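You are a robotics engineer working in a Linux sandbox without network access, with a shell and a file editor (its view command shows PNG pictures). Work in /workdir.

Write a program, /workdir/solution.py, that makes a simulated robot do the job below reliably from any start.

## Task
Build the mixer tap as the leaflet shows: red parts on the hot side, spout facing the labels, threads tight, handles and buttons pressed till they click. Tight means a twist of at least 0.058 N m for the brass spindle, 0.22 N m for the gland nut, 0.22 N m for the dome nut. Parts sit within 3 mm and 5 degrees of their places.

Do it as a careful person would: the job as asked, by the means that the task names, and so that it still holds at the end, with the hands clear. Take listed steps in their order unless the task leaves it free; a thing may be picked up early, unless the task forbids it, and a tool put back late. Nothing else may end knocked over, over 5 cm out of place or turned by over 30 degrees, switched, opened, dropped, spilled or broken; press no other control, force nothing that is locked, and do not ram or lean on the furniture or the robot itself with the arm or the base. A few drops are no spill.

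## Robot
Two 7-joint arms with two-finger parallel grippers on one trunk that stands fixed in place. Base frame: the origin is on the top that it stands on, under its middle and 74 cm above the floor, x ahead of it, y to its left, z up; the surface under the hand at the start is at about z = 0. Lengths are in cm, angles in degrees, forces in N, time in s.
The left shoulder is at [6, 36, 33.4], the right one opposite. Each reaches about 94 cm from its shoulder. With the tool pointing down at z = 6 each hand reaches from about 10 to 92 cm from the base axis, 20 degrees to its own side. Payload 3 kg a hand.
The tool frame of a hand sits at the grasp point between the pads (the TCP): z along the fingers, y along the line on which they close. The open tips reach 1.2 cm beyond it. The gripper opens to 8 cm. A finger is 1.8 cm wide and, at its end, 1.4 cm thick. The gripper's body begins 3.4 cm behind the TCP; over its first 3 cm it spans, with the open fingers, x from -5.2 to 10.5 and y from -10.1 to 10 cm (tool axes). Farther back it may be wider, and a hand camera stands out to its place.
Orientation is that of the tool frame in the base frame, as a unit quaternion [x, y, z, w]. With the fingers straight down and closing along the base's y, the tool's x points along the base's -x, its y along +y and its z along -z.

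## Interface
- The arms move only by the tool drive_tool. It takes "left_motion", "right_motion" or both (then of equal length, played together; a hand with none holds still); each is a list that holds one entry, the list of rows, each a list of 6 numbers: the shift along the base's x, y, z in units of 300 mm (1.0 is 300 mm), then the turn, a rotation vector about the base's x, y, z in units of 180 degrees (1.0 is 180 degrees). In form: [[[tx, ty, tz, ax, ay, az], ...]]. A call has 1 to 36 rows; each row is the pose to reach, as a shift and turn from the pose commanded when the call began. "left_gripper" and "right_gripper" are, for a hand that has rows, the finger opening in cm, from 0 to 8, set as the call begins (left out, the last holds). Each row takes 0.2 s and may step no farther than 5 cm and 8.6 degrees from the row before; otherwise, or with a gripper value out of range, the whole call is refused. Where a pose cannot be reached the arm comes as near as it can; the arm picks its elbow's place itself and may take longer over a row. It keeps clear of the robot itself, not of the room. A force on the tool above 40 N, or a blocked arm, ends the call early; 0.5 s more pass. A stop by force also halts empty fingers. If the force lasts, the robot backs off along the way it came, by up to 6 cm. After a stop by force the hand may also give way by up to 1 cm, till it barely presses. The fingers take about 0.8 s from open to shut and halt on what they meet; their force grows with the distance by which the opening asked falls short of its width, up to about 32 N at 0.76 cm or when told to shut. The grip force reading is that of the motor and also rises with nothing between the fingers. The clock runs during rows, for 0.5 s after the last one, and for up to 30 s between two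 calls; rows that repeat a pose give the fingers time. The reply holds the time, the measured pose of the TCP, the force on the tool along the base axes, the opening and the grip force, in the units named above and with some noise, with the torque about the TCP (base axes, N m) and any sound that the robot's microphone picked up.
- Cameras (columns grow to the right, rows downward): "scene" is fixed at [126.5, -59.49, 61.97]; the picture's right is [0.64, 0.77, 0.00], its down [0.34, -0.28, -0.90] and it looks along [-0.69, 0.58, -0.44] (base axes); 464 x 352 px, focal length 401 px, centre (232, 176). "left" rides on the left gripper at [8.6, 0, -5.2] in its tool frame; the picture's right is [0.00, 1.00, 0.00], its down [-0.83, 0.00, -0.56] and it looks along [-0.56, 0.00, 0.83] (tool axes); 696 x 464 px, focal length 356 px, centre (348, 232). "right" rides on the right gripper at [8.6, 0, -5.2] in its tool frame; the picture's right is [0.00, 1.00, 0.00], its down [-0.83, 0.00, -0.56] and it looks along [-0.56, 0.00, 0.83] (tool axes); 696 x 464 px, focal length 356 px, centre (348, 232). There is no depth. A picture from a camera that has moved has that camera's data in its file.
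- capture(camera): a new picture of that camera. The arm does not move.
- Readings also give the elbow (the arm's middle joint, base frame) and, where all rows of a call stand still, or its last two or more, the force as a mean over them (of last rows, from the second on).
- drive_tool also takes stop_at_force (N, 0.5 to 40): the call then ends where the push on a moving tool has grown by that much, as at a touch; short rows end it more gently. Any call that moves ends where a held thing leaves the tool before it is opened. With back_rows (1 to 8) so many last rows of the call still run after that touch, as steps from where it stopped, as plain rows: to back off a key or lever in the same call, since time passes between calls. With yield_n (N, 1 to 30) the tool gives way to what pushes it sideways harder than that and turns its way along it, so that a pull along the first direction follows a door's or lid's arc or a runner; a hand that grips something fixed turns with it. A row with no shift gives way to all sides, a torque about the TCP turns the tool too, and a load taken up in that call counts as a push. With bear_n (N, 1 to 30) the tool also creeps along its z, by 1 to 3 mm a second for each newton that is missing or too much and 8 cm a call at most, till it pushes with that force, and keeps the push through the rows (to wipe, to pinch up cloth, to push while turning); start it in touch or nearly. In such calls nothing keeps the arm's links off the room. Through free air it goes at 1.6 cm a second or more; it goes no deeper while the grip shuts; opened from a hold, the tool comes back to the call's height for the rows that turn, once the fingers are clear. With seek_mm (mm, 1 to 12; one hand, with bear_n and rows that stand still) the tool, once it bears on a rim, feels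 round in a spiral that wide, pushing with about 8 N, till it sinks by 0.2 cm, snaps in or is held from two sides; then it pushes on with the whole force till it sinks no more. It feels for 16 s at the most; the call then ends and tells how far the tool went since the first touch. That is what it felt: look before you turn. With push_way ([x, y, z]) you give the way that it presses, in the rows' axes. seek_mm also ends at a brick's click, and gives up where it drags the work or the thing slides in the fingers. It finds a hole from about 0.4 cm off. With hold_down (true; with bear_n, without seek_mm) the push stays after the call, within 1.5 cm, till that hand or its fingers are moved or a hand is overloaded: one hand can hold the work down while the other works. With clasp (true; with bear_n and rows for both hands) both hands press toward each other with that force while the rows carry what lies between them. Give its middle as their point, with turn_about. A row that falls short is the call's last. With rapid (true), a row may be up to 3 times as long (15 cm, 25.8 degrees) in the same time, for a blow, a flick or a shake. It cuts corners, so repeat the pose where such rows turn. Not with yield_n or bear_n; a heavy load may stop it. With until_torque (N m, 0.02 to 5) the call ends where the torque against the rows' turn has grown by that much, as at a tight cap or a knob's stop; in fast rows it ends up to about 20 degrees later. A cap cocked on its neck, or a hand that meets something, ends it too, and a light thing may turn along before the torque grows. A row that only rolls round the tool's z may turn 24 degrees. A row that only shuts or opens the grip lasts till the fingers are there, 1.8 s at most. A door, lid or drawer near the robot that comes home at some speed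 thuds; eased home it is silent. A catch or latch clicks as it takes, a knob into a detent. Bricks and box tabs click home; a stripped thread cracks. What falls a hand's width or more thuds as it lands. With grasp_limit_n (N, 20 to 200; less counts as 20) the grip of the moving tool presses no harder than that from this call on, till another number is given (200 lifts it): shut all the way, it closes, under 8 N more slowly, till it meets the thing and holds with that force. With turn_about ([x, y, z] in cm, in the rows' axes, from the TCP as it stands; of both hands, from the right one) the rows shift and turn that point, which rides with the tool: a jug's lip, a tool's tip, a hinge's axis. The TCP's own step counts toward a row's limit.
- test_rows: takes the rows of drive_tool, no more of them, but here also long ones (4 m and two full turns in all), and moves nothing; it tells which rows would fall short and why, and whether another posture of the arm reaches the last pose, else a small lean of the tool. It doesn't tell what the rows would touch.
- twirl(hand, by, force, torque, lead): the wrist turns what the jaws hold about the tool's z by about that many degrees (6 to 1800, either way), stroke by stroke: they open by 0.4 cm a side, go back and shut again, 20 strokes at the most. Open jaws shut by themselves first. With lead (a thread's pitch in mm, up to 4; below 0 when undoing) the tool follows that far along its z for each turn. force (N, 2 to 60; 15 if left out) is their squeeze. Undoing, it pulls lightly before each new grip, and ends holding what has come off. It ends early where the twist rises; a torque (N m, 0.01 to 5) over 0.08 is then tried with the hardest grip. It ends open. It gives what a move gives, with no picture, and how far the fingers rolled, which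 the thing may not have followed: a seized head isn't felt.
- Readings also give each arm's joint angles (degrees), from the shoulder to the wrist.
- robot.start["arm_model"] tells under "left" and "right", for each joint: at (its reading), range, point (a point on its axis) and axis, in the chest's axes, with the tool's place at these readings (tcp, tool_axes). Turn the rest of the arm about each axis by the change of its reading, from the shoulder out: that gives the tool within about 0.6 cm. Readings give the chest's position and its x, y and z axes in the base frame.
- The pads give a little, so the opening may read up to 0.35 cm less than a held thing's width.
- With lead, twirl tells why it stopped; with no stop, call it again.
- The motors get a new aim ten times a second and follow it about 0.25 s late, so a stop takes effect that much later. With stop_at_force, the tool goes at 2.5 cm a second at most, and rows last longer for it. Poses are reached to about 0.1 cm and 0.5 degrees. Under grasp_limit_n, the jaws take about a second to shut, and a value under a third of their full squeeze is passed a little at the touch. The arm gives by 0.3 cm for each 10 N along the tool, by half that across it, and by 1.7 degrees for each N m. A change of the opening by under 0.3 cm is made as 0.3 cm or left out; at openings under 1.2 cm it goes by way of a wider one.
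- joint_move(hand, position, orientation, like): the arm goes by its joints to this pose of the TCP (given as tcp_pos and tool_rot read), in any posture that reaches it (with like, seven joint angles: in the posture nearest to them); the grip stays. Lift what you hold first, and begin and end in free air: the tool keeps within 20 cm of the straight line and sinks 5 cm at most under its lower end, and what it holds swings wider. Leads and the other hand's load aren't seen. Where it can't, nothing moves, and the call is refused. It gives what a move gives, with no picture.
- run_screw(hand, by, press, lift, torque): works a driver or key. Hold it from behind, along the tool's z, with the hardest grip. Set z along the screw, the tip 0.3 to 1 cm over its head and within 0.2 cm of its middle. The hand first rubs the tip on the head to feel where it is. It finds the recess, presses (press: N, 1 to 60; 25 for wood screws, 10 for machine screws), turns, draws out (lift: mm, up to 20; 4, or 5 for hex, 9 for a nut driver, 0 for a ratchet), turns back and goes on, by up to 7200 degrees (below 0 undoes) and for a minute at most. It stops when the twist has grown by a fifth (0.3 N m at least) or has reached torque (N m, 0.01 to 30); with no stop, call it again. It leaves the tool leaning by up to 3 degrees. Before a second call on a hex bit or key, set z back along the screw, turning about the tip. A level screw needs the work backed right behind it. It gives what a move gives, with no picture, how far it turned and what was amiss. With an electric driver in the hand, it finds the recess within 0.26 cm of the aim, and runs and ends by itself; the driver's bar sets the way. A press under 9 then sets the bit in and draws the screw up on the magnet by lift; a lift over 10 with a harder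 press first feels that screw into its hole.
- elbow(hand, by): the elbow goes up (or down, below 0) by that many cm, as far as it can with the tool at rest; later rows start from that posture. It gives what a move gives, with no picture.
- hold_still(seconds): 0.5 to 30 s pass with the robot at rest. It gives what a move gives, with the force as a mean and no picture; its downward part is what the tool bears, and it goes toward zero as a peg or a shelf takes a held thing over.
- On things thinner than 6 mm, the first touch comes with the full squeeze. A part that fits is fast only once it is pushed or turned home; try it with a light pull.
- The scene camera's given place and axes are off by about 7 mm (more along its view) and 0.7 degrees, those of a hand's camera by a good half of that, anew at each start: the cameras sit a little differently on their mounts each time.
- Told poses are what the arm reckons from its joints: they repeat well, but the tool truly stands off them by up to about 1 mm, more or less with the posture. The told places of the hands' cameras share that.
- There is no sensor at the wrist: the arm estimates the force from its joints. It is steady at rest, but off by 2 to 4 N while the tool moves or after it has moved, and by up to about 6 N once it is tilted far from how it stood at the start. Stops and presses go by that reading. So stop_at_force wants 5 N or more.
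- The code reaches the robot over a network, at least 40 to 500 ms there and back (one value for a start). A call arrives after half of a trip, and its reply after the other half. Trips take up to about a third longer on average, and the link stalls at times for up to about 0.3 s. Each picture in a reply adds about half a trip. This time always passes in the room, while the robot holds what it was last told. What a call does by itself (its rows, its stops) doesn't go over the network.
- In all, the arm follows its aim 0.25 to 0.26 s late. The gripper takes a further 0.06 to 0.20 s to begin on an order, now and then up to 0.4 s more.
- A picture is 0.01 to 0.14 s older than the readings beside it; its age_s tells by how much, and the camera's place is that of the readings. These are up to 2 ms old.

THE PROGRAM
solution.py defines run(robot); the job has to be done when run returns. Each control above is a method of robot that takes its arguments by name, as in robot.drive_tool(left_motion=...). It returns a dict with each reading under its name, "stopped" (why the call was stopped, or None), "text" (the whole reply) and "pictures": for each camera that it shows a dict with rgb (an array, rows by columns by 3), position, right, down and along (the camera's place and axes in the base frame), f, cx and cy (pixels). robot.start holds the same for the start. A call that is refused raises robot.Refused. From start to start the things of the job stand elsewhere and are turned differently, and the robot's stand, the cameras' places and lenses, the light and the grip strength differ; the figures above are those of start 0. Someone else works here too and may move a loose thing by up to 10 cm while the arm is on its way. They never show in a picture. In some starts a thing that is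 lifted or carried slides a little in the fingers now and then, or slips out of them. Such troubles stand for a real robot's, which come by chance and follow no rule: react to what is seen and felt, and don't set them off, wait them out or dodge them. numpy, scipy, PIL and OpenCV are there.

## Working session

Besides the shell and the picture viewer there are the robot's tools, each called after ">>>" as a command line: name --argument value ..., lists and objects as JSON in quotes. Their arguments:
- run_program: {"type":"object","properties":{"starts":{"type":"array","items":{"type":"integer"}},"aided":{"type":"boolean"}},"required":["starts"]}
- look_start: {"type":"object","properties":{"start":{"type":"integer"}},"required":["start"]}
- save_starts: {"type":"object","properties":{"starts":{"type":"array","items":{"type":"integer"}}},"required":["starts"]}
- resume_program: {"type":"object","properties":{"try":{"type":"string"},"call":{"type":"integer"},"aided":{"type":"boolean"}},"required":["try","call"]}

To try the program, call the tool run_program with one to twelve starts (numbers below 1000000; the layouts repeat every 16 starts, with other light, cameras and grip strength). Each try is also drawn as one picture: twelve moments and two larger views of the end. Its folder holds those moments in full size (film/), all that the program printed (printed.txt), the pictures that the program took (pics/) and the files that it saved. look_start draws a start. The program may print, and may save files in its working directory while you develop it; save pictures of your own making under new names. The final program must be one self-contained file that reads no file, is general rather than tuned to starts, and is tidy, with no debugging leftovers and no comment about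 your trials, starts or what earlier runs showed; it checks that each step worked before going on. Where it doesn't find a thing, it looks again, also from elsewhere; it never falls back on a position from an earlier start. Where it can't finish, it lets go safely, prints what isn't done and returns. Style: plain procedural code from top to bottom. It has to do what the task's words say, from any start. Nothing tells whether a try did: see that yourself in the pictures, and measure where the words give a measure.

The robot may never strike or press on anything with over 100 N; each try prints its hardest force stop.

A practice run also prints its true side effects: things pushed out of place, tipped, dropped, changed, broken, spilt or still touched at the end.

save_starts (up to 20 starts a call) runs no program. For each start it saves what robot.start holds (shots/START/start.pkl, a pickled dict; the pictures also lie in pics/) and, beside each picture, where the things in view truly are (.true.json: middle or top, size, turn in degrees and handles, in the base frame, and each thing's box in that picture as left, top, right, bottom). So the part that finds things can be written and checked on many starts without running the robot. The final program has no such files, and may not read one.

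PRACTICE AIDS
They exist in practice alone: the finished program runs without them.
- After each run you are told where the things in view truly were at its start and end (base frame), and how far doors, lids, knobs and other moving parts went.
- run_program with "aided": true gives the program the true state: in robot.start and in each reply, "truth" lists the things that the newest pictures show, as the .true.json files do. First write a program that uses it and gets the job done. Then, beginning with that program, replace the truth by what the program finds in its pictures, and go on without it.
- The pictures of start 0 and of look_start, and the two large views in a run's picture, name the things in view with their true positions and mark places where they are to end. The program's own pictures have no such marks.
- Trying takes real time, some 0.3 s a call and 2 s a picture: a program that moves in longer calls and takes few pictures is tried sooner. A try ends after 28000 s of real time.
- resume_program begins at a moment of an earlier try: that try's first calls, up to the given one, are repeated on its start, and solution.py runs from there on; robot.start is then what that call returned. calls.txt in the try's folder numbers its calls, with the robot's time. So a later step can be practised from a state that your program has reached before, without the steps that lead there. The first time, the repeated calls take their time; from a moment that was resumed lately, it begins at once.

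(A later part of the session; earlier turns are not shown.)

```bash
cd /workdir; ls; wc -l src/*.py; cat src/a_head.py src/b_motion.py
```

```text
__pycache__
build.sh
dev
pics
runs
shots
solution.py
src
start0
v
  101 src/a_head.py
  176 src/b_motion.py
  271 src/c_vision.py
  208 src/d_scene.py
  169 src/e_clear.py
  119 src/f_look.py
  228 src/g_handle.py
  329 src/h_steps.py
 1601 total
"""Builds the mixer tap: finds the parts with the hand cameras and fits them in the leaflet's order.

Lengths are in cm, angles in degrees, forces in N. A pose is a position p and a rotation matrix R.
A part's p is the middle of its foot, and the last column of its R points from the foot to the top.
"""
import itertools

import cv2
import numpy as np
from scipy.optimize import least_squares
from scipy.spatial.transform import Rotation

UP = np.array([0.0, 0.0, 1.0])
SIDE = {"left": 1, "right": -1}
OTHER = {"left": "right", "right": "left"}
SHOULDER = np.array([6.0, 36.0])
WRIST_MIDDLE = -52
TIP = 1.2
PATIENCE = 900  # seconds for one step with all its repeats

# The hand camera in the tool frame.
MOUNT = np.array([8.635, 0.0, -5.205])
MOUNT_AXES = Rotation.from_euler("zy", [90, -34.22], degrees=True).as_matrix()

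# Heights of what things rest on, and the places on the tap body: its x axis points to the labels.
TABLE, MAT, BOARD, BAR, COLLAR, RIM, POST = 0.0, 0.9, 2.3, 4.9, 5.7, 7.9, 10.8
SITES = {"hot": np.array([0, -10.15, 0]), "cold": np.array([0, 10.15, 0]), "post": np.zeros(3)}

# The fittings of the mat, from the tap body: pegs as (x, y, radius, top), and a flat pad as (xs, ys, top).
PEGS = [(16.6, -7.0, 1.05, 3.1), (-6.4, 21.0, 0.3, 2.2), (-6.4, -21.0, 0.3, 2.2)]
PAD = ((15.0, 18.2), (4.95, 8.55), 1.55)

# For each kind of part:
#   outline  its cross-section as (radius, height) corners, clockwise
#   grip     the height of the TCP over its foot     width    what the jaws read on it
#   entered  its foot is lower once it has found its way in
#   seat     the height of its foot when it is fitted
#   probe    the jaws' opening for feeling its top
#   clear    how well its edges show in a good picture
#   perch    how high over the mat a ring rests on its stand
#   squashed what the jaws read on a rubber ring that has nothing inside it
#   thread   the lead in mm, the turns, and the torques in N m to run it down and to tighten it
VALVE = dict(outline=[(0, 3.2), (0.25, 3.2), (0.25, 0.58), (0.6, 0.58), (0.6, 0.48), (0.94, 0.48), (0.94, 0), (0, 0)],
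             grip=3.55, width=0.46, squeeze=20, entered=7.0, seat=5.5, probe=0, clear=0.67)
BUTTON = dict(outline=[(0, 1.55), (0.44, 1.51), (0.76, 1.42), (1.09, 1.28), (1.09, 0.55), (0.66, 0.55), (0.66, 0),
                       (0, 0)],
              grip=1.85, width=2.1, squeeze=200, entered=13.4, seat=12.73, probe=0, clear=0.75)
KINDS = {
    "seal": dict(outline=[(1.15, 0.5), (1.78, 0.5), (1.78, 0), (1.15, 0)], colour="grey",
                 grip=0.7, width=3.5, squeeze=20, entered=10.7, seat=5.7, probe=2.5, clear=0.87, perch=1.05,
                 squashed=1.7),
    "handle": dict(outline=[(0.72, 3.4), (1.78, 3.4), (2.3, 2.8), (2.3, 0.85), (1.55, 0), (0.72, 0)], colour="grey",
                   grip=2.3, width=4.7, squeeze=200, entered=11.3, seat=9.9, probe=1.6, clear=0.56),
    "gland nut": dict(outline=[(0.65, 2.2), (1.4, 2.2), (1.82, 1.87), (1.82, 0), (1.36, 0), (1.36, 1.8), (0.65, 1.8)],
                      colour="grey", grip=1.9, width=3.6, squeeze=200, entered=7.75, seat=7.0, probe=1.6,
                      clear=0.6, thread=(1.7, 3.0, 0.26, 0.32)),
    "spout": dict(outline=[(1.12, 3.75), (1.77, 3.75), (1.77, 0), (1.12, 0)], colour="grey",
                  grip=4.1, width=3.49, squeeze=200, entered=6.6, seat=6.2, probe=2.4, clear=0.5),
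    "dome nut": dict(outline=[(0, 2.0), (0.6, 1.93), (1.1, 1.72), (1.5, 1.4), (1.76, 1.1), (1.76, 0), (0.7, 0),
                              (0.7, 1.2), (0, 1.2)],
                     colour="grey", grip=1.35, width=3.5, squeeze=200, entered=11.0, seat=9.9, probe=0,
                     clear=0.52, thread=(1.5, 5.6, 0.26, 0.32)),
    "spindle": dict(outline=[(0, 5.8), (0.49, 5.8), (0.49, 4.7), (0.55, 4.7), (0.55, 1.55), (0.92, 1.55), (0.92, 0),
                             (0, 0)],
                    colour="brass", grip=5.2, width=1.09, squeeze=200, entered=7.5, seat=6.2, probe=0,
                    clear=0.6, thread=(3.0, 2.9, 0.075, 0.09)),
    "washer": dict(outline=[(0.65, 0.2), (1.22, 0.2), (1.22, 0), (0.65, 0)], colour="brass",
                   grip=0.6, width=2.39, squeeze=20, entered=11.4, seat=7.9, probe=1.6, clear=0.72, perch=1.2),
    "packing": dict(outline=[(0.64, 0.8), (0.85, 0.8), (1.18, 0.15), (1.18, 0), (0.64, 0)], colour="black",
                    grip=0.7, width=2.29, squeeze=20, entered=11.4, seat=8.1, probe=1.5, clear=0.8, perch=1.0,
                    squashed=1.1),
    "red valve": dict(VALVE, colour="red"),
    "black valve": dict(VALVE, colour="black"),
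    "red button": dict(BUTTON, colour="red"),
    "blue button": dict(BUTTON, colour="blue"),
}
MAT_COLOUR = np.array([0.82, 1.0, 0.88])
COLOURS = ["other", "red", "blue", "brass", "black", "grey"]

# The leaflet's order.
STEPS = [("red valve", "hot"), ("black valve", "cold"), ("spindle", "hot"), ("spindle", "cold"),
         ("washer", "hot"), ("washer", "cold"), ("packing", "hot"), ("packing", "cold"),
         ("gland nut", "hot"), ("gland nut", "cold"), ("seal", "post"), ("spout", "post"), ("dome nut", "post"),
         ("handle", "hot"), ("handle", "cold"), ("red button", "hot"), ("blue button", "cold")]

# Each sweep over the table is shifted by another of these.
SWEEPS = itertools.cycle([(0, 0), (-2, 6), (-1, -5)])

now = {}      # the latest readings
aim = {}      # hand: the pose last commanded
tints = {}    # hand: the gains that take the colour cast out of its pictures
mounts = {}   # hand: the measured turn and shift of its camera on the mount
body = {}     # hand: the pose of the tap body as this hand sees it
leaflet = {}  # the middle of its foot and the way it faces
parts = []    # the parts found so far: kind, pose and state (loose, felt at its site, fitted, or a hand)
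bumps = []    # places where the fingertips met something that was not on the map
blanks = []   # the bulks of parts that a close look did not find where they seemed to be
stands = []   # the tops of the pins that rings were taken from
heard = []    # the replies that told of a click


# ---------------------------------------------------------------- moving

class Trouble(Exception):
    """A step did not work out."""


def unit(v):
    v = np.asarray(v, float)
    return v / (np.linalg.norm(v, axis=-1, keepdims=True) + 1e-12)


def turn(axis, degrees):
    return Rotation.from_rotvec(unit(axis) * degrees, degrees=True).as_matrix()


def angle(a, b):
    return np.degrees(np.arccos(np.clip(unit(a) @ unit(b), -1, 1)))


def heading(v):
    return np.degrees(np.arctan2(v[1], v[0]))


def wrap(degrees):
    return (degrees + 180) % 360 - 180


def swing(a, b):
    """The shortest rotation that takes direction a to direction b."""
    axis = np.cross(a, b)
    return turn(axis if np.linalg.norm(axis) > 1e-9 else [1, 0, 0], angle(a, b))


def down(yaw=0.0, lean=0.0):
    """Fingers down, camera looking toward yaw; a positive lean raises the camera's side."""
    return turn(UP, yaw) @ turn([0, 1, 0], lean + 180)


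def tcp(hand):
    return np.array(now[hand + "_tcp_pos"], float)


def tool(hand):
    return Rotation.from_quat(now[hand + "_tool_rot"]).as_matrix()


def gap(hand):
    return now[hand + "_finger_gap"]


def note(reply):
    now.clear()
    now.update(reply)
    if "snap" in reply["text"] or "click" in reply["text"]:
        heard.append(reply["t"])
    return reply


def resync(hand):
    aim[hand] = (tcp(hand), tool(hand))


def wrist_angle(hand, p, R):
    """Roughly what the last joint reads at this pose, on the branch in the middle of its range."""
    flat = swing(R[:, 2], -UP) @ R
    side = SIDE[hand]
    reach = heading(p[:2] - SHOULDER * [1, side])
    return wrap(side * (heading(-flat[:, 0]) - reach) - WRIST_MIDDLE) + WRIST_MIDDLE


def path(hand, start, goal, step):
    """Poses a row apart from start to goal; the wrist rolls the way that its range allows."""
    (p0, R0), (p1, R1) = start, goal
    flat0, flat1 = swing(R0[:, 2], -UP) @ R0, swing(R1[:, 2], -UP) @ R1
    roll = wrap(heading(flat1[:, 0]) - heading(flat0[:, 0]))
    side = SIDE[hand]
    sweep = wrap(heading(p1[:2] - SHOULDER * [1, side]) - heading(p0[:2] - SHOULDER * [1, side]))
    reading = now[hand + "_joint angles"][6]
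    wanted = side * (wrist_angle(hand, p1, R1) - reading - wrap(wrist_angle(hand, p0, R0) - reading)) + sweep
    if abs(roll) > 20:
        roll += 360 * round((wanted - roll) / 360)
    lean = angle(R0[:, 2], R1[:, 2])
    count = int(max(1, np.ceil(np.linalg.norm(p1 - p0) / step), np.ceil(np.hypot(roll, lean) / 8.0)))
    while True:
        poses = [(p0 + (p1 - p0) * s, swing(-UP, R0[:, 2] * (1 - s) + R1[:, 2] * s) @ turn(UP, roll * s) @ flat0)
                 for s in np.arange(count + 1) / count]
        steps = [Rotation.from_matrix(a[1] @ b[1].T).magnitude() for a, b in zip(poses, poses[1:])]
        if np.degrees(max(steps)) < 8.5:
            return poses[1:]
        count += 1


def play(robot, poses, grips=None, **options):
    """Plays rows of poses ({hand: [(position, rotation)]}); False if that ended early."""
    count = max(len(rows) for rows in poses.values())
    poses = {hand: rows + rows[-1:] * (count - len(rows)) for hand, rows in poses.items()}
    for first in range(0, count, 20):
        call = dict(options)
        for hand, rows in poses.items():
            p0, R0 = aim[hand]
            call[hand + "_motion"] = [[
                [*((p - p0) / 30), *(Rotation.from_matrix(R @ R0.T).as_rotvec() / np.pi)]
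                for p, R in rows[first:first + 20]]]
            if grips and grips.get(hand) is not None:
                call[hand + "_gripper"] = float(np.clip(grips[hand], 0, 8))
        reply = note(robot.drive_tool(**call))
        done = not reply["stopped"] and "out of reach" not in reply["text"]
        for hand, rows in poses.items():
            p, R = rows[first:first + 20][-1]
            if not done or "bear_n" in options:
                way = unit(p - aim[hand][0]) if np.linalg.norm(p - aim[hand][0]) > 1e-6 else R[:, 2]
                p = p + way * ((tcp(hand) - p) @ way)
            lag, twist = tcp(hand) - p, Rotation.from_matrix(tool(hand) @ R.T).as_rotvec()
            if done and np.linalg.norm(now[hand + "_force"]) > 7:
                aim[hand] = (p, R)
            elif np.linalg.norm(lag) > 0.3 or np.linalg.norm(twist) > 0.02:
                resync(hand)
            else:
                aim[hand] = (p + 0.2 * lag, Rotation.from_rotvec(0.2 * twist).as_matrix() @ R)
        if not done:
            return False
    return True


def route(hand, goals, step=4.8):
    poses = [aim[hand]]
    for p, R in goals:
        poses += path(hand, poses[-1], (np.asarray(p, float), poses[-1][1] if R is None else R), step)
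    return poses[1:]


def move(robot, hand, p, R=None, grip=None, step=4.8, **options):
    return play(robot, {hand: route(hand, [(p, R)], step)}, {hand: grip}, **options)


def shift(robot, hand, by, grip=None, step=4.8, **options):
    return move(robot, hand, aim[hand][0] + by, None, grip, step, **options)


def jaws(robot, hand, opening, force=200):
    play(robot, {hand: [aim[hand]]}, {hand: opening}, grasp_limit_n=force)
    return gap(hand)


def advance(robot, hand, p, step=0.25, force=6):
    """Moves on to p till something firmly stops the hand; gives the distance left."""
    for _ in range(4):
        start = tcp(hand)
        if move(robot, hand, p, step=step, stop_at_force=force) or np.linalg.norm(tcp(hand) - start) < 0.12:
            break
    return np.linalg.norm(tcp(hand) - p)


def settle(robot, hand, p):
    """Goes to a place near by, and makes up for the friction that keeps the hand just beside it."""
    goal = np.array(p)
    for _ in range(4):
        move(robot, hand, goal, step=0.4)
        miss = (p - tcp(hand)) * [1, 1, 0]
        if np.linalg.norm(miss) < 0.04:
            break
        goal += 0.7 * miss


def lift(robot, hand, by, force=10):
    """Raises the hand gently; False if something holds it back."""
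    goal = aim[hand][0] + by
    for _ in range(4):
        if move(robot, hand, goal, step=0.4, stop_at_force=force):
            return True
        if "left the tool" not in str(now["stopped"]):
            break
    move(robot, hand, goal - by, step=0.4, stop_at_force=15)
    return False
```

```bash
cd /workdir; cat src/g_handle.py
```

```text
# ---------------------------------------------------------------- handling parts

def grasps(hand, part):
    """Ways to take the part, as (cost, p, R, width, what to do next): fit it, pass it on, or shift it elsewhere."""
    kind, spec = part["kind"], KINDS[part["kind"]]
    foot, axis, across = part["p"], part["R"][:, 2], 2 * spec["radius"]
    ground = RIM if part["state"] == "felt" and spec["width"] < 3 else height_at(fixture_map(), middle(part))
    tilt, ways = angle(axis, UP), []
    yaws = [(abs(yaw) / 120, yaw) for yaw in range(-180, 180, 15)]
    if kind == "spout":
        yaws = [(cost, heading(part["R"][:, 0]) + off * SIDE[hand]) for cost, off in ((0, -90), (4, 90))]
    if tilt < 42:
        p = foot + axis * max(spec["grip"], ground + TIP + 0.05 - foot[2])
        then = "fit" if tilt < 10 and part["state"] == "loose" else "shift"
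        for cost, yaw in yaws:
            ways.append((cost, p, swing(UP, axis) @ down(yaw), spec["width"], then))
            ways.append((cost + 9, p + axis * 0.2, swing(UP, axis) @ down(yaw, 20), spec["width"], "shift"))
    elif tilt > 138:
        p = foot + axis * min(0.3, max(spec["height"] - 1.75, -0.5))
        ways = [(cost, p, swing(UP, -axis) @ down(yaw), across, "pass") for cost, yaw in yaws]
    else:
        slim = spec["height"] > 3 * spec["radius"]
        holds = [(share, spin) for share in (0.13, 0.05, 0.25, 0.45, 0.7, 0.85) for spin in (0, 180) if slim]
        holds += [(1, 0), (1, 180)] if kind == "spout" else [(0.5, spin) for spin in range(0, 360, 30)]
        for (share, spin), lean, rise in itertools.product(holds, (-20, 0, 20), (0, 0.95)):
            p, R = foot + axis * spec["height"] * share + UP * rise, down(heading(axis) + spin, lean)
            p[2] = max(p[2], ground + 0.1 + TIP * -R[2, 2] + 0.9 * abs(R[2, 0]))
            ready = slim and not spin and not rise and spec["height"] * share < spec["grip"] - 2.4
            cost = abs(share - 0.13) * 3 + abs(lean) / 15 + 9 * (not ready) if slim else lean / 15 + 6 * (not spin)
            cost += 8 * bool(spin % 180) + 4 * bool(spin % 90) + 6 * rise
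            width = round(abs(turn(UP, spin)[0, :2]) @ [across, spec["height"]], 2)
            ways.append((cost, p, R, width, "pass" if ready else "shift"))
    return ways


def best_grasp(hand, part, *without):
    ways, chart = grasps(hand, part), obstacle_map(part, *without)
    costs = np.array([cost + strain(hand, p, R) + np.linalg.norm(p[:2] - SHOULDER * [1, SIDE[hand]]) / 10
                      for cost, p, R, _, _ in ways])
    for width in {way[3] for way in ways}:
        points, alike = hand_points(width + 1.1), [k for k, way in enumerate(ways) if way[3] == width]
        costs[alike] += np.maximum(*(crowding(chart, points, [(ways[k][1] - ways[k][2][:, 2] * back, ways[k][2])
                                                              for k in alike]) for back in (0, 3)))
    return (costs.min(), *ways[costs.argmin()][1:])


def hindrance(part):
    """The loose part that leaves the fingers no room beside this one, if there is such a one."""
    def cost(*without):
        return min(best_grasp(hand, part, *without)[0] for hand in SIDE)
    if cost() < 26:
        return None
    near = [other for other in parts if other is not part and other["state"] == "loose"
            and "perch" not in KINDS[other["kind"]] and np.linalg.norm(bulk(other) - middle(part), axis=1).min() < 7]
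    return min((other for other in near if cost(other) < cost() - 12), key=cost, default=None)


def seize(robot, hand, part, foot, R):
    """Shuts the jaws on the part at this pose and notes how it sits in the hand; False if they find nothing."""
    spec, opening = KINDS[part["kind"]], gap(hand)
    width = jaws(robot, hand, 0, spec["squeeze"])
    if not 0.2 < width < opening - 0.3:
        return False
    p, R = (foot - tcp(hand)) @ tool(hand), tool(hand).T @ R
    centre = (p + R[:, 2] * spec["height"] / 2) * [1, 0, 1]
    if abs(R[1, 2]) < 0.7:
        R = swing(R[:, 2], R[:, 2] * [1, 0, 1]) @ R
    part.update(state=hand, width=width, p=centre - R[:, 2] * spec["height"] / 2, R=R)
    return True


def let_go(robot, hand):
    """Opens the jaws a little; the part stays where it is."""
    part, width = held(hand), gap(hand)
    if part:
        part.update(state="loose", p=tcp(hand) + tool(hand) @ part["p"], R=tool(hand) @ part["R"])
        if is_squashed(hand, part):
            width = jaws(robot, hand, KINDS[part["kind"]]["width"] + 0.2)
    jaws(robot, hand, width + 1.2)


def is_squashed(hand, part):
    spec = KINDS[part["kind"]]
    return "squashed" in spec and spec["squashed"] - 0.5 < gap(hand) < spec["width"] - 0.2


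def check_grip(hand):
    part = held(hand)
    if part and abs(gap(hand) - part["width"]) > min(0.45, part["width"] / 2) and not is_squashed(hand, part):
        raise Trouble("the %s slipped in the fingers" % part["kind"])


def centre(robot, hand, part, p, R):
    """Shuts the jaws once across the way they will take the part, if there is room: that puts it right under p."""
    opening = KINDS[part["kind"]]["width"] + 1.6
    poses = [(p, turn(UP, spin) @ R) for spin in (-90, 90, -70, 70, -110, 110)]
    costs = crowding(obstacle_map(part), hand_points(opening), poses) + [strain(hand, *pose) for pose in poses]
    costs += [0, 0, 2, 2, 2, 2]
    if costs.min() < 10:
        travel(robot, hand, p + UP * 3, poses[costs.argmin()][1], opening)
        if advance(robot, hand, p, step=0.5) < 0.7:
            jaws(robot, hand, 0, 20)
            jaws(robot, hand, opening)
        shift(robot, hand, UP * 3, step=1.5)


def pick(robot, hand, part):
    """Takes the part up; tells what to do with it next."""
    spec, foot, axis = KINDS[part["kind"]], part["p"], part["R"][:, 2]
    raised = foot[2] - height_at(fixture_map(), foot)
    perched = axis[2] > 0.9 and abs(raised - spec.get("perch", np.inf)) < 0.4
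    if perched:
        foot[2] += spec["perch"] - raised
    _, p, R, width, then = best_grasp(hand, part)
    to_ground = 0.3 * (spec["height"] < 1 and raised < 0.4 and axis[2] > 0.9)
    if part["kind"] == "dome nut" and then == "fit":
        centre(robot, hand, part, p, R)  # it mirrors the mat, so pictures place it poorly
    travel(robot, hand, p - R[:, 2] * 3, R, width + 1.1)
    if advance(robot, hand, p + R[:, 2] * to_ground, step=0.4) > 0.7 + to_ground:
        bumps.extend(tcp(hand) + R @ [0, side * (gap(hand) / 2 + 0.7), TIP] for side in (1, -1))
        raise Trouble("the fingers met something beside the %s" % part["kind"])
    if now["stopped"] and not to_ground:
        shift(robot, hand, -R[:, 2] * 0.08)
    if not seize(robot, hand, part, foot, part["R"]):
        part["state"] = "loose"
        raise Trouble("the jaws missed the %s" % part["kind"])
    if then == "fit" and abs(gap(hand) - width) > 0.35 and not is_squashed(hand, part):
        raise Trouble("the %s sits badly in the jaws" % part["kind"])
    if not lift(robot, hand, (axis if then == "fit" else UP) * 2.4, 18 if "squashed" in spec else 10):
        let_go(robot, hand)
        raise Trouble("the %s did not come free" % part["kind"])
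    if perched:
        stands.append(foot + UP * 1.2)
    check_grip(hand)
    if perched and is_squashed(hand, part):
        part["p"][2] = TIP
    return then


def set_down(robot, hand):
    """Puts the held part on a free place of the mat: upright if the hand can lean that far, else as it may rest."""
    part = held(hand)
    tilts = {lean: angle(down(0, lean) @ part["R"][:, 2], UP) for lean in range(-20, 51, 5)}
    lean = min(tilts, key=tilts.get)
    if tilts[lean] > 35:
        lean = min(tilts, key=lambda lean: min(abs(tilts[lean] - 95), 180 - tilts[lean]) + abs(lean) / 2)
    place, R = free_place(hand, lean)
    travel(robot, hand, place + UP * 2, R)
    advance(robot, hand, place - UP * 0.3)
    let_go(robot, hand)
    shift(robot, hand, UP * 4)
    if tilts[lean] <= 35:
        part["R"] = swing(part["R"][:, 2], UP) @ part["R"]
    part["p"][2] = MAT + depth_below(part["kind"], part["R"])


def hand_over(robot, giver):
    """Passes a part that is held by its side or foot to the other hand, which takes it by its top."""
    part, taker, side = held(giver), OTHER[giver], SIDE[giver]
    spec = KINDS[part["kind"]]
    by_foot = part["R"][2, 2] > 0.7
    G = down(-90 * side, -90 if by_foot else -45)
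    G = swing(G @ part["R"][:, 2], [0, -side, 0 if by_foot else 1]) @ G
    T = down(90 * side, -90) @ turn(UP, -90 * side) if by_foot else down(90 * side, -45)
    travel(robot, giver, np.array([57.0, 3 * side, 33 if by_foot else 27]), G)
    check_grip(giver)
    foot, R = tcp(giver) + tool(giver) @ part["p"], tool(giver) @ part["R"]
    p, T = foot + R[:, 2] * spec["grip"], swing(T[:, 2], -R[:, 2]) @ T
    travel(robot, taker, p + R[:, 2] * 12, T, spec["width"] + 1.6)
    move(robot, taker, p + R[:, 2] * 3)
    taken = advance(robot, taker, p, step=0.4, force=8) < 0.4 and seize(robot, taker, part, foot, R)
    loser = giver if taken else taker
    jaws(robot, loser, 2 * spec["radius"] + 1.5)
    shift(robot, loser, -aim[loser][1][:, 2] * 10, step=2.5)
    park(robot, loser)
    if not taken:
        raise Trouble("the other hand missed the %s" % part["kind"])
    check_grip(taker)
    return taker


def take(robot, part):
    """Takes the part up with the handier hand, after a close look; gives that hand and what to do next."""
    choices = {hand: best_grasp(hand, part) for hand in SIDE}
    hand = min(SIDE, key=lambda hand: choices[hand][0])
    park(robot, OTHER[hand])
    if part["state"] == "loose" and not locate(robot, hand, part, heading(-choices[hand][2][:, 0])):
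        forget(part)
        blanks.extend(pieces_of(part))
        search(robot, part["kind"])
        return hand, "look"
    if best_grasp(OTHER[hand], part)[0] < best_grasp(hand, part)[0] - 8:
        return hand, "look"
    return hand, pick(robot, hand, part)


def fetch(robot, kind, site):
    """Gets a part of this kind into a hand, held by its top; gives that hand."""
    place = on_body("right", SITES[site])
    for _ in range(7):
        if not loose(kind):
            search(robot, kind)
        part = min(loose(kind), key=lambda part: np.linalg.norm(part["p"] - place))
        neighbour = hindrance(part)
        hand, then = take(robot, neighbour or part)
        if then in ("fit", "pass") and not neighbour:
            return hand if then == "fit" else hand_over(robot, hand)
        if held(hand):
            set_down(robot, hand)
    raise Trouble("no %s could be taken up" % kind)


def free_hands(robot):
    """After a mishap: puts down what a hand still holds, and lifts both hands clear."""
    for hand in SIDE:
        resync(hand)
        part = held(hand)
        if part and jaws(robot, hand, 0, KINDS[part["kind"]]["squeeze"]) < 0.25:
            forget(part)
        if held(hand) and lift(robot, hand, UP * 2.4):
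            part["width"] = gap(hand)
            park(robot, OTHER[hand])
            set_down(robot, hand)
        elif held(hand) or aim[hand][0][2] < 18:
            let_go(robot, hand)
            shift(robot, hand, -aim[hand][1][:, 2] * 4, step=1)
```

```bash
cd /workdir; cat src/h_steps.py
```

```text
# ---------------------------------------------------------------- fitting parts

def foot_height(hand):
    return (tcp(hand) + tool(hand) @ held(hand)["p"] - body[hand][0])[2]


def stack_height(site):
    return height_at(widened(obstacle_map(), 0.5), on_body("right", SITES[site]))


def over_site(hand, site, height):
    """The tool's pose that holds its part upright over the site, with its foot at this height."""
    part = held(hand)
    front = heading(body[hand][1][:, 0])
    R = down(front - 45 * SIDE[hand] * (part["kind"] == "seal"))
    R = swing(R @ part["R"][:, 2], UP) @ R
    place = on_body(hand, SITES[site] + UP * height)
    if part["kind"] == "spout":
        R = turn(UP, front - heading(R @ part["R"][:, 0])) @ R
        R = min((turn(UP, off) @ R for off in (0, 15, -15, 30, -30, 45, -45)), key=lambda R: strain(hand, place, R))
    return place - R @ part["p"], R


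def insert(robot, hand, site):
    """Lowers the held part into or onto its site, feeling for the way in where it catches.

    A squashed ring is let go right on top of its site, so that it springs back and falls over it.
    """
    part = held(hand)
    spec = KINDS[part["kind"]]
    hover = stack_height(site) + 1.2
    for _ in range(3):
        travel(robot, hand, *over_site(hand, site, hover))
        check_grip(hand)
        p, R = over_site(hand, site, hover - 0.4)
        move(robot, hand, p, R)
        if is_squashed(hand, part):
            settle(robot, hand, p - UP * 0.3)
            advance(robot, hand, p - UP * 1.3)
            settle(robot, hand, np.append(p[:2], tcp(hand)[2] + 0.08))
            return let_go(robot, hand)
        p = over_site(hand, site, spec["seat"] - 0.3)[0]
        if spec["width"] < 3.4:
            p[2] = max(p[2], RIM + TIP + 0.3)
        advance(robot, hand, p)
        if foot_height(hand) > spec["entered"]:
            play(robot, {hand: [aim[hand]] * 3}, bear_n=9, seek_mm=3)
            resync(hand)
        check_grip(hand)
        if foot_height(hand) < spec["entered"]:
            return
    raise Trouble("the %s does not go in" % part["kind"])


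def press(robot, hand, way, force):
    """Pushes straight down, slowly, till the push has grown to this force."""
    goal = aim[hand][0] - UP * (way + 0.035 * force)
    poses = route(hand, [(goal, None)], max(0.1, (way + 0.035 * force) / 19.5))
    if play(robot, {hand: poses}, stop_at_force=force):
        shift(robot, hand, UP * max(0, tcp(hand)[2] - goal[2]))


def feel_top(robot, hand, part, site, least=-0.25):
    """Lets go of the part at the site and lays the fingertips on it; gives how far it stands above its seat."""
    if held(hand):
        let_go(robot, hand)
    spec = KINDS[part["kind"]]
    place, R = on_body(hand, SITES[site] + UP * TIP), down(heading(-aim[hand][1][:, 0]))
    top = spec["seat"] + spec["height"]
    above = place + UP * max(top + 2, stack_height(site) + 1)
    shift(robot, hand, UP * max(0, above[2] - aim[hand][0][2]), step=2.5)
    move(robot, hand, above, R, spec["probe"], grasp_limit_n=200)
    jaws(robot, hand, spec["probe"])
    advance(robot, hand, place + UP * (top - 0.5), step=0.4)
    excess = tcp(hand)[2] - place[2] - top
    if excess < least:
        forget(part)
        raise Trouble("the %s is not at its site" % part["kind"])
    part.update(state="felt", p=on_body("right", SITES[site] + UP * (spec["seat"] + excess)),
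                R=turn(UP, heading(part["R"][:, 0])))
    return excess


def twirl(robot, hand, **how):
    """Turns the part; True if that ended at the torque asked for."""
    note(robot.twirl(hand=hand, force=30, **how))
    resync(hand)
    return "rose to the torque" in now["text"]


def straddle(robot, hand, part, site, excess):
    """Brings the open jaws squarely round the part that stands at the site."""
    spec = KINDS[part["kind"]]
    if held(hand):
        let_go(robot, hand)
    else:
        shift(robot, hand, UP * 0.3)
    jaws(robot, hand, spec["width"] + 1.2)
    p = on_body(hand, SITES[site] + UP * (spec["seat"] + spec["grip"] + excess))
    move(robot, hand, p, down(heading(-aim[hand][1][:, 0])), step=0.5, stop_at_force=10)


def screw_home(robot, hand, part, site):
    """Runs the entered part down its thread and tightens it; True if it then is tight on its seat."""
    spec = KINDS[part["kind"]]
    lead, turns, snug, tight = spec["thread"]
    excess = foot_height(hand) - spec["seat"] if held(hand) else feel_top(robot, hand, part, site)
    off_centre = np.linalg.norm((tcp(hand) - on_body(hand, SITES[site]))[:2])
    square = angle(aim[hand][1][:, 2], -UP) < 2.5 and off_centre < 0.12
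    for _ in range(4):
        if not (held(hand) and square):
            straddle(robot, hand, part, site, excess)
        lowest = aim[hand][0][2] - excess - 0.25
        firm = False
        for _ in range(int(turns) + 3):
            firm = twirl(robot, hand, by=400, torque=snug, lead=lead)
            if firm or aim[hand][0][2] < lowest or "nothing" in now["text"]:
                break
        if "nothing" not in now["text"]:
            firm = twirl(robot, hand, by=60, torque=tight) or firm or twirl(robot, hand, by=60, torque=0.88 * snug)
        before, excess = excess, feel_top(robot, hand, part, site)
        if firm and excess < 0.2:
            return True
        if excess > max(before, lead * turns / 10) - 0.15:
            return False
    return False


def click_home(robot, hand, part, site):
    """Presses the entered part till it clicks; True if it then is on its seat."""
    spec = KINDS[part["kind"]]
    if held(hand):
        press(robot, hand, foot_height(hand) - spec["seat"], 30)
    excess = feel_top(robot, hand, part, site)
    for _ in range(2):
        if not heard and excess < spec["entered"] - spec["seat"]:
            press(robot, hand, excess, 33)
            excess = feel_top(robot, hand, part, site)
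    return excess < (0.25 if heard else 0.1)


def slide_home(robot, hand, part, site):
    """Levels the seal, twists it over the post's shoulder and pushes it down; True if it reached the post's foot."""
    spec = KINDS["seal"]
    yaws = heading(body[hand][1][:, 0]) - SIDE[hand] * np.linspace(45, 135, 16)
    if not held(hand) and part["state"] != "felt":
        # It may hang from the top of the post by one side; lifting the other side lets it fall flat.
        jaws(robot, hand, spec["width"] + 1.4)
        advance(robot, hand, on_body(hand, SITES[site] + UP * (POST - 0.9)), step=0.6)
        jaws(robot, hand, spec["width"] - 0.2, 20)
        shift(robot, hand, UP * 1.2, step=0.3)
        jaws(robot, hand, spec["width"] + 1.4)
    excess = feel_top(robot, hand, part, site)
    if excess > spec["entered"] - spec["seat"]:
        return False
    seated = on_body(hand, SITES[site] + UP * (spec["seat"] + spec["height"] + TIP))
    for _ in range(6):
        if excess < 0.25:
            break
        if excess > 3:
            play(robot, {hand: [(aim[hand][0], down(yaw)) for yaw in yaws]}, bear_n=9)
            resync(hand)
            yaws = yaws[::-1]
        excess = tcp(hand)[2] - seated[2] + 0.4
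        move(robot, hand, seated + UP * excess, down(yaws[0]))
        press(robot, hand, excess, 28)
        excess = tcp(hand)[2] - seated[2]
        part["p"][2] = spec["seat"] + excess
    move(robot, hand, seated + UP * 5, step=1)
    move(robot, hand, seated + UP * 5, down(yaws[-1]))
    return feel_top(robot, hand, part, site) < 0.4


def bring(robot, kind, site):
    """Gets a part of this kind started on its site; gives the hand that is there and the part."""
    hand = fetch(robot, kind, site)
    part, spec = held(hand), KINDS[kind]
    heard.clear()
    try:
        insert(robot, hand, site)
    except Trouble:
        # What slips out right over its site may have fallen into place.
        if gap(hand) > 0.1 or np.linalg.norm((tcp(hand) - on_body(hand, SITES[site]))[:2]) > 1:
            raise
        if feel_top(robot, hand, part, site, least=-0.1) > spec["entered"] - spec["seat"]:
            raise
    return hand, part


def nearer_hand(robot):
    """The hand that is nearer to the tap; the other one makes room."""
    hand = min(SIDE, key=lambda hand: abs(aim[hand][0][1] - body[hand][0][1]))
    park(robot, OTHER[hand])
    return hand


def go_over(robot, site):
    """Brings the nearer hand, empty, over a site; gives that hand."""
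    hand = nearer_hand(robot)
    above = on_body(hand, SITES[site] + UP * (stack_height(site) + 4))
    travel(robot, hand, above, down(heading(body[hand][1][:, 0])))
    return hand


def fit_part(robot, kind, site):
    """One of the leaflet's steps. A part that did not get home is tried once more before it is taken off again."""
    part = next((part for part in loose(kind) if part.pop("retry", False) and part["state"] == "felt"), None)
    if part:
        hand = go_over(robot, site)
    else:
        hand, part = bring(robot, kind, site)
        part["retry"] = True
    spec = KINDS[kind]
    if "thread" in spec:
        done = screw_home(robot, hand, part, site)
    elif kind == "handle" or "button" in kind:
        done = click_home(robot, hand, part, site)
    elif kind == "seal":
        done = slide_home(robot, hand, part, site)
    else:
        if kind == "spout" and held(hand):
            press(robot, hand, foot_height(hand) - spec["seat"], 15)
        done = feel_top(robot, hand, part, site) < (0.45 if kind == "spout" else 0.2)
    shift(robot, hand, UP * 2, step=1)
    if not done:
        raise Trouble("the %s is not on its seat" % kind)
    part["state"] = "fitted"
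    bumps.clear()
    blanks.clear()


def spout_heading(robot, hand):
    """Looks how far the spout is turned away from the labels, anticlockwise."""
    part = next(part for part in parts if part["kind"] == "spout")
    shape, front = KINDS["spout"]["shape"], heading(body[hand][1][:, 0])
    p = on_body(hand, UP * KINDS["spout"]["seat"])
    views = close_views(robot, hand, part, front - 90 * SIDE[hand])
    R = max((turn(UP, front + off) for off in np.arange(-90, 90, 1.5)),
            key=lambda R: match(views, shape, None, p, R, np.zeros((1, 3)))[0][0])
    tube = heading(fit(views, shape, p, R, [0.03, 0.03, 0.03, 0.3, 1, 2], p)[1][:, 0])
    part["R"] = turn(UP, tube)
    return wrap(tube - front)


def aim_spout(robot, wanted=1.0, near=0.8):
    """Swivels the spout till it faces the labels; wanted allows for the nut dragging it clockwise."""
    hand = nearer_hand(robot)
    p, front = on_body(hand, UP * KINDS["spout"]["seat"]), heading(body[hand][1][:, 0])
    for tolerance in (near, 1, 1.3, 2, 3):
        off = spout_heading(robot, hand)
        if abs(off - wanted) < tolerance:
            return
        yaws = front + np.linspace(off, wanted, int(abs(off - wanted) / 2) + 4)
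        arc = [(p + turn(UP, yaw) @ [8, 0, 3], down(yaw)) for yaw in yaws]
        travel(robot, hand, arc[0][0] + UP * 3, arc[0][1], 3)
        advance(robot, hand, arc[0][0], step=0.4)
        jaws(robot, hand, 0, 20)
        play(robot, {hand: arc}, stop_at_force=12)
        let_go(robot, hand)
        shift(robot, hand, UP * 3, step=1)
    raise Trouble("the spout does not face the labels")


def check_spout(robot):
    """If tightening has dragged the spout round, slackens the nut, aims the spout anew and tightens again."""
    nut = next(part for part in parts if part["kind"] == "dome nut")
    wanted = 1.0
    for tolerance in (2.4, 2.6, 4.5):
        if nut["state"] != "fitted":
            hand = go_over(robot, "post")
            if not screw_home(robot, hand, nut, "post"):
                raise Trouble("the dome nut is not on its seat")
            nut["state"] = "fitted"
            shift(robot, hand, UP * 2, step=1)
        off = spout_heading(robot, nearer_hand(robot))
        if abs(off) < tolerance:
            return
        hand = go_over(robot, "post")
        straddle(robot, hand, nut, "post", 0)
        nut["state"] = "felt"
        twirl(robot, hand, by=-90)
        jaws(robot, hand, KINDS["dome nut"]["width"] + 1.2)
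        shift(robot, hand, UP * 3, step=1)
        wanted = np.clip(wanted - off, -2, 6)
        aim_spout(robot, wanted)
    raise Trouble("the spout does not face the labels")


def persist(robot, step, *args):
    """Does a step, and after a mishap tidies up and does it again."""
    began = now["t"]
    for attempt in range(8):
        try:
            if attempt:
                free_hands(robot)
            return step(robot, *args)
        except (Trouble, robot.Refused) as trouble:
            last = trouble
            if "to be seen" in str(trouble) or now["t"] > began + PATIENCE:
                break
    raise Trouble(last)


def withdraw(robot):
    free_hands(robot)
    for hand in SIDE:
        park(robot, hand)


def run(robot):
    add_shapes()
    note(robot.start)
    todo = list(STEPS)
    try:
        get_bearings(robot)
        while todo:
            persist(robot, fit_part, *todo[0])
            if todo[0][0] in ("spout", "dome nut"):
                persist(robot, aim_spout if todo[0][0] == "spout" else check_spout)
            todo.pop(0)
        persist(robot, aim_spout, 0, 2.8)
    except (Trouble, robot.Refused) as trouble:
        left = ", ".join("%s (%s)" % step for step in todo) or "aiming the spout"
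        print("Stopped: %s. Not done: %s." % (trouble, left))
    try:
        if body:
            persist(robot, withdraw)
    except Trouble as trouble:
        print("The hands are not back in their places: %s." % trouble)
```

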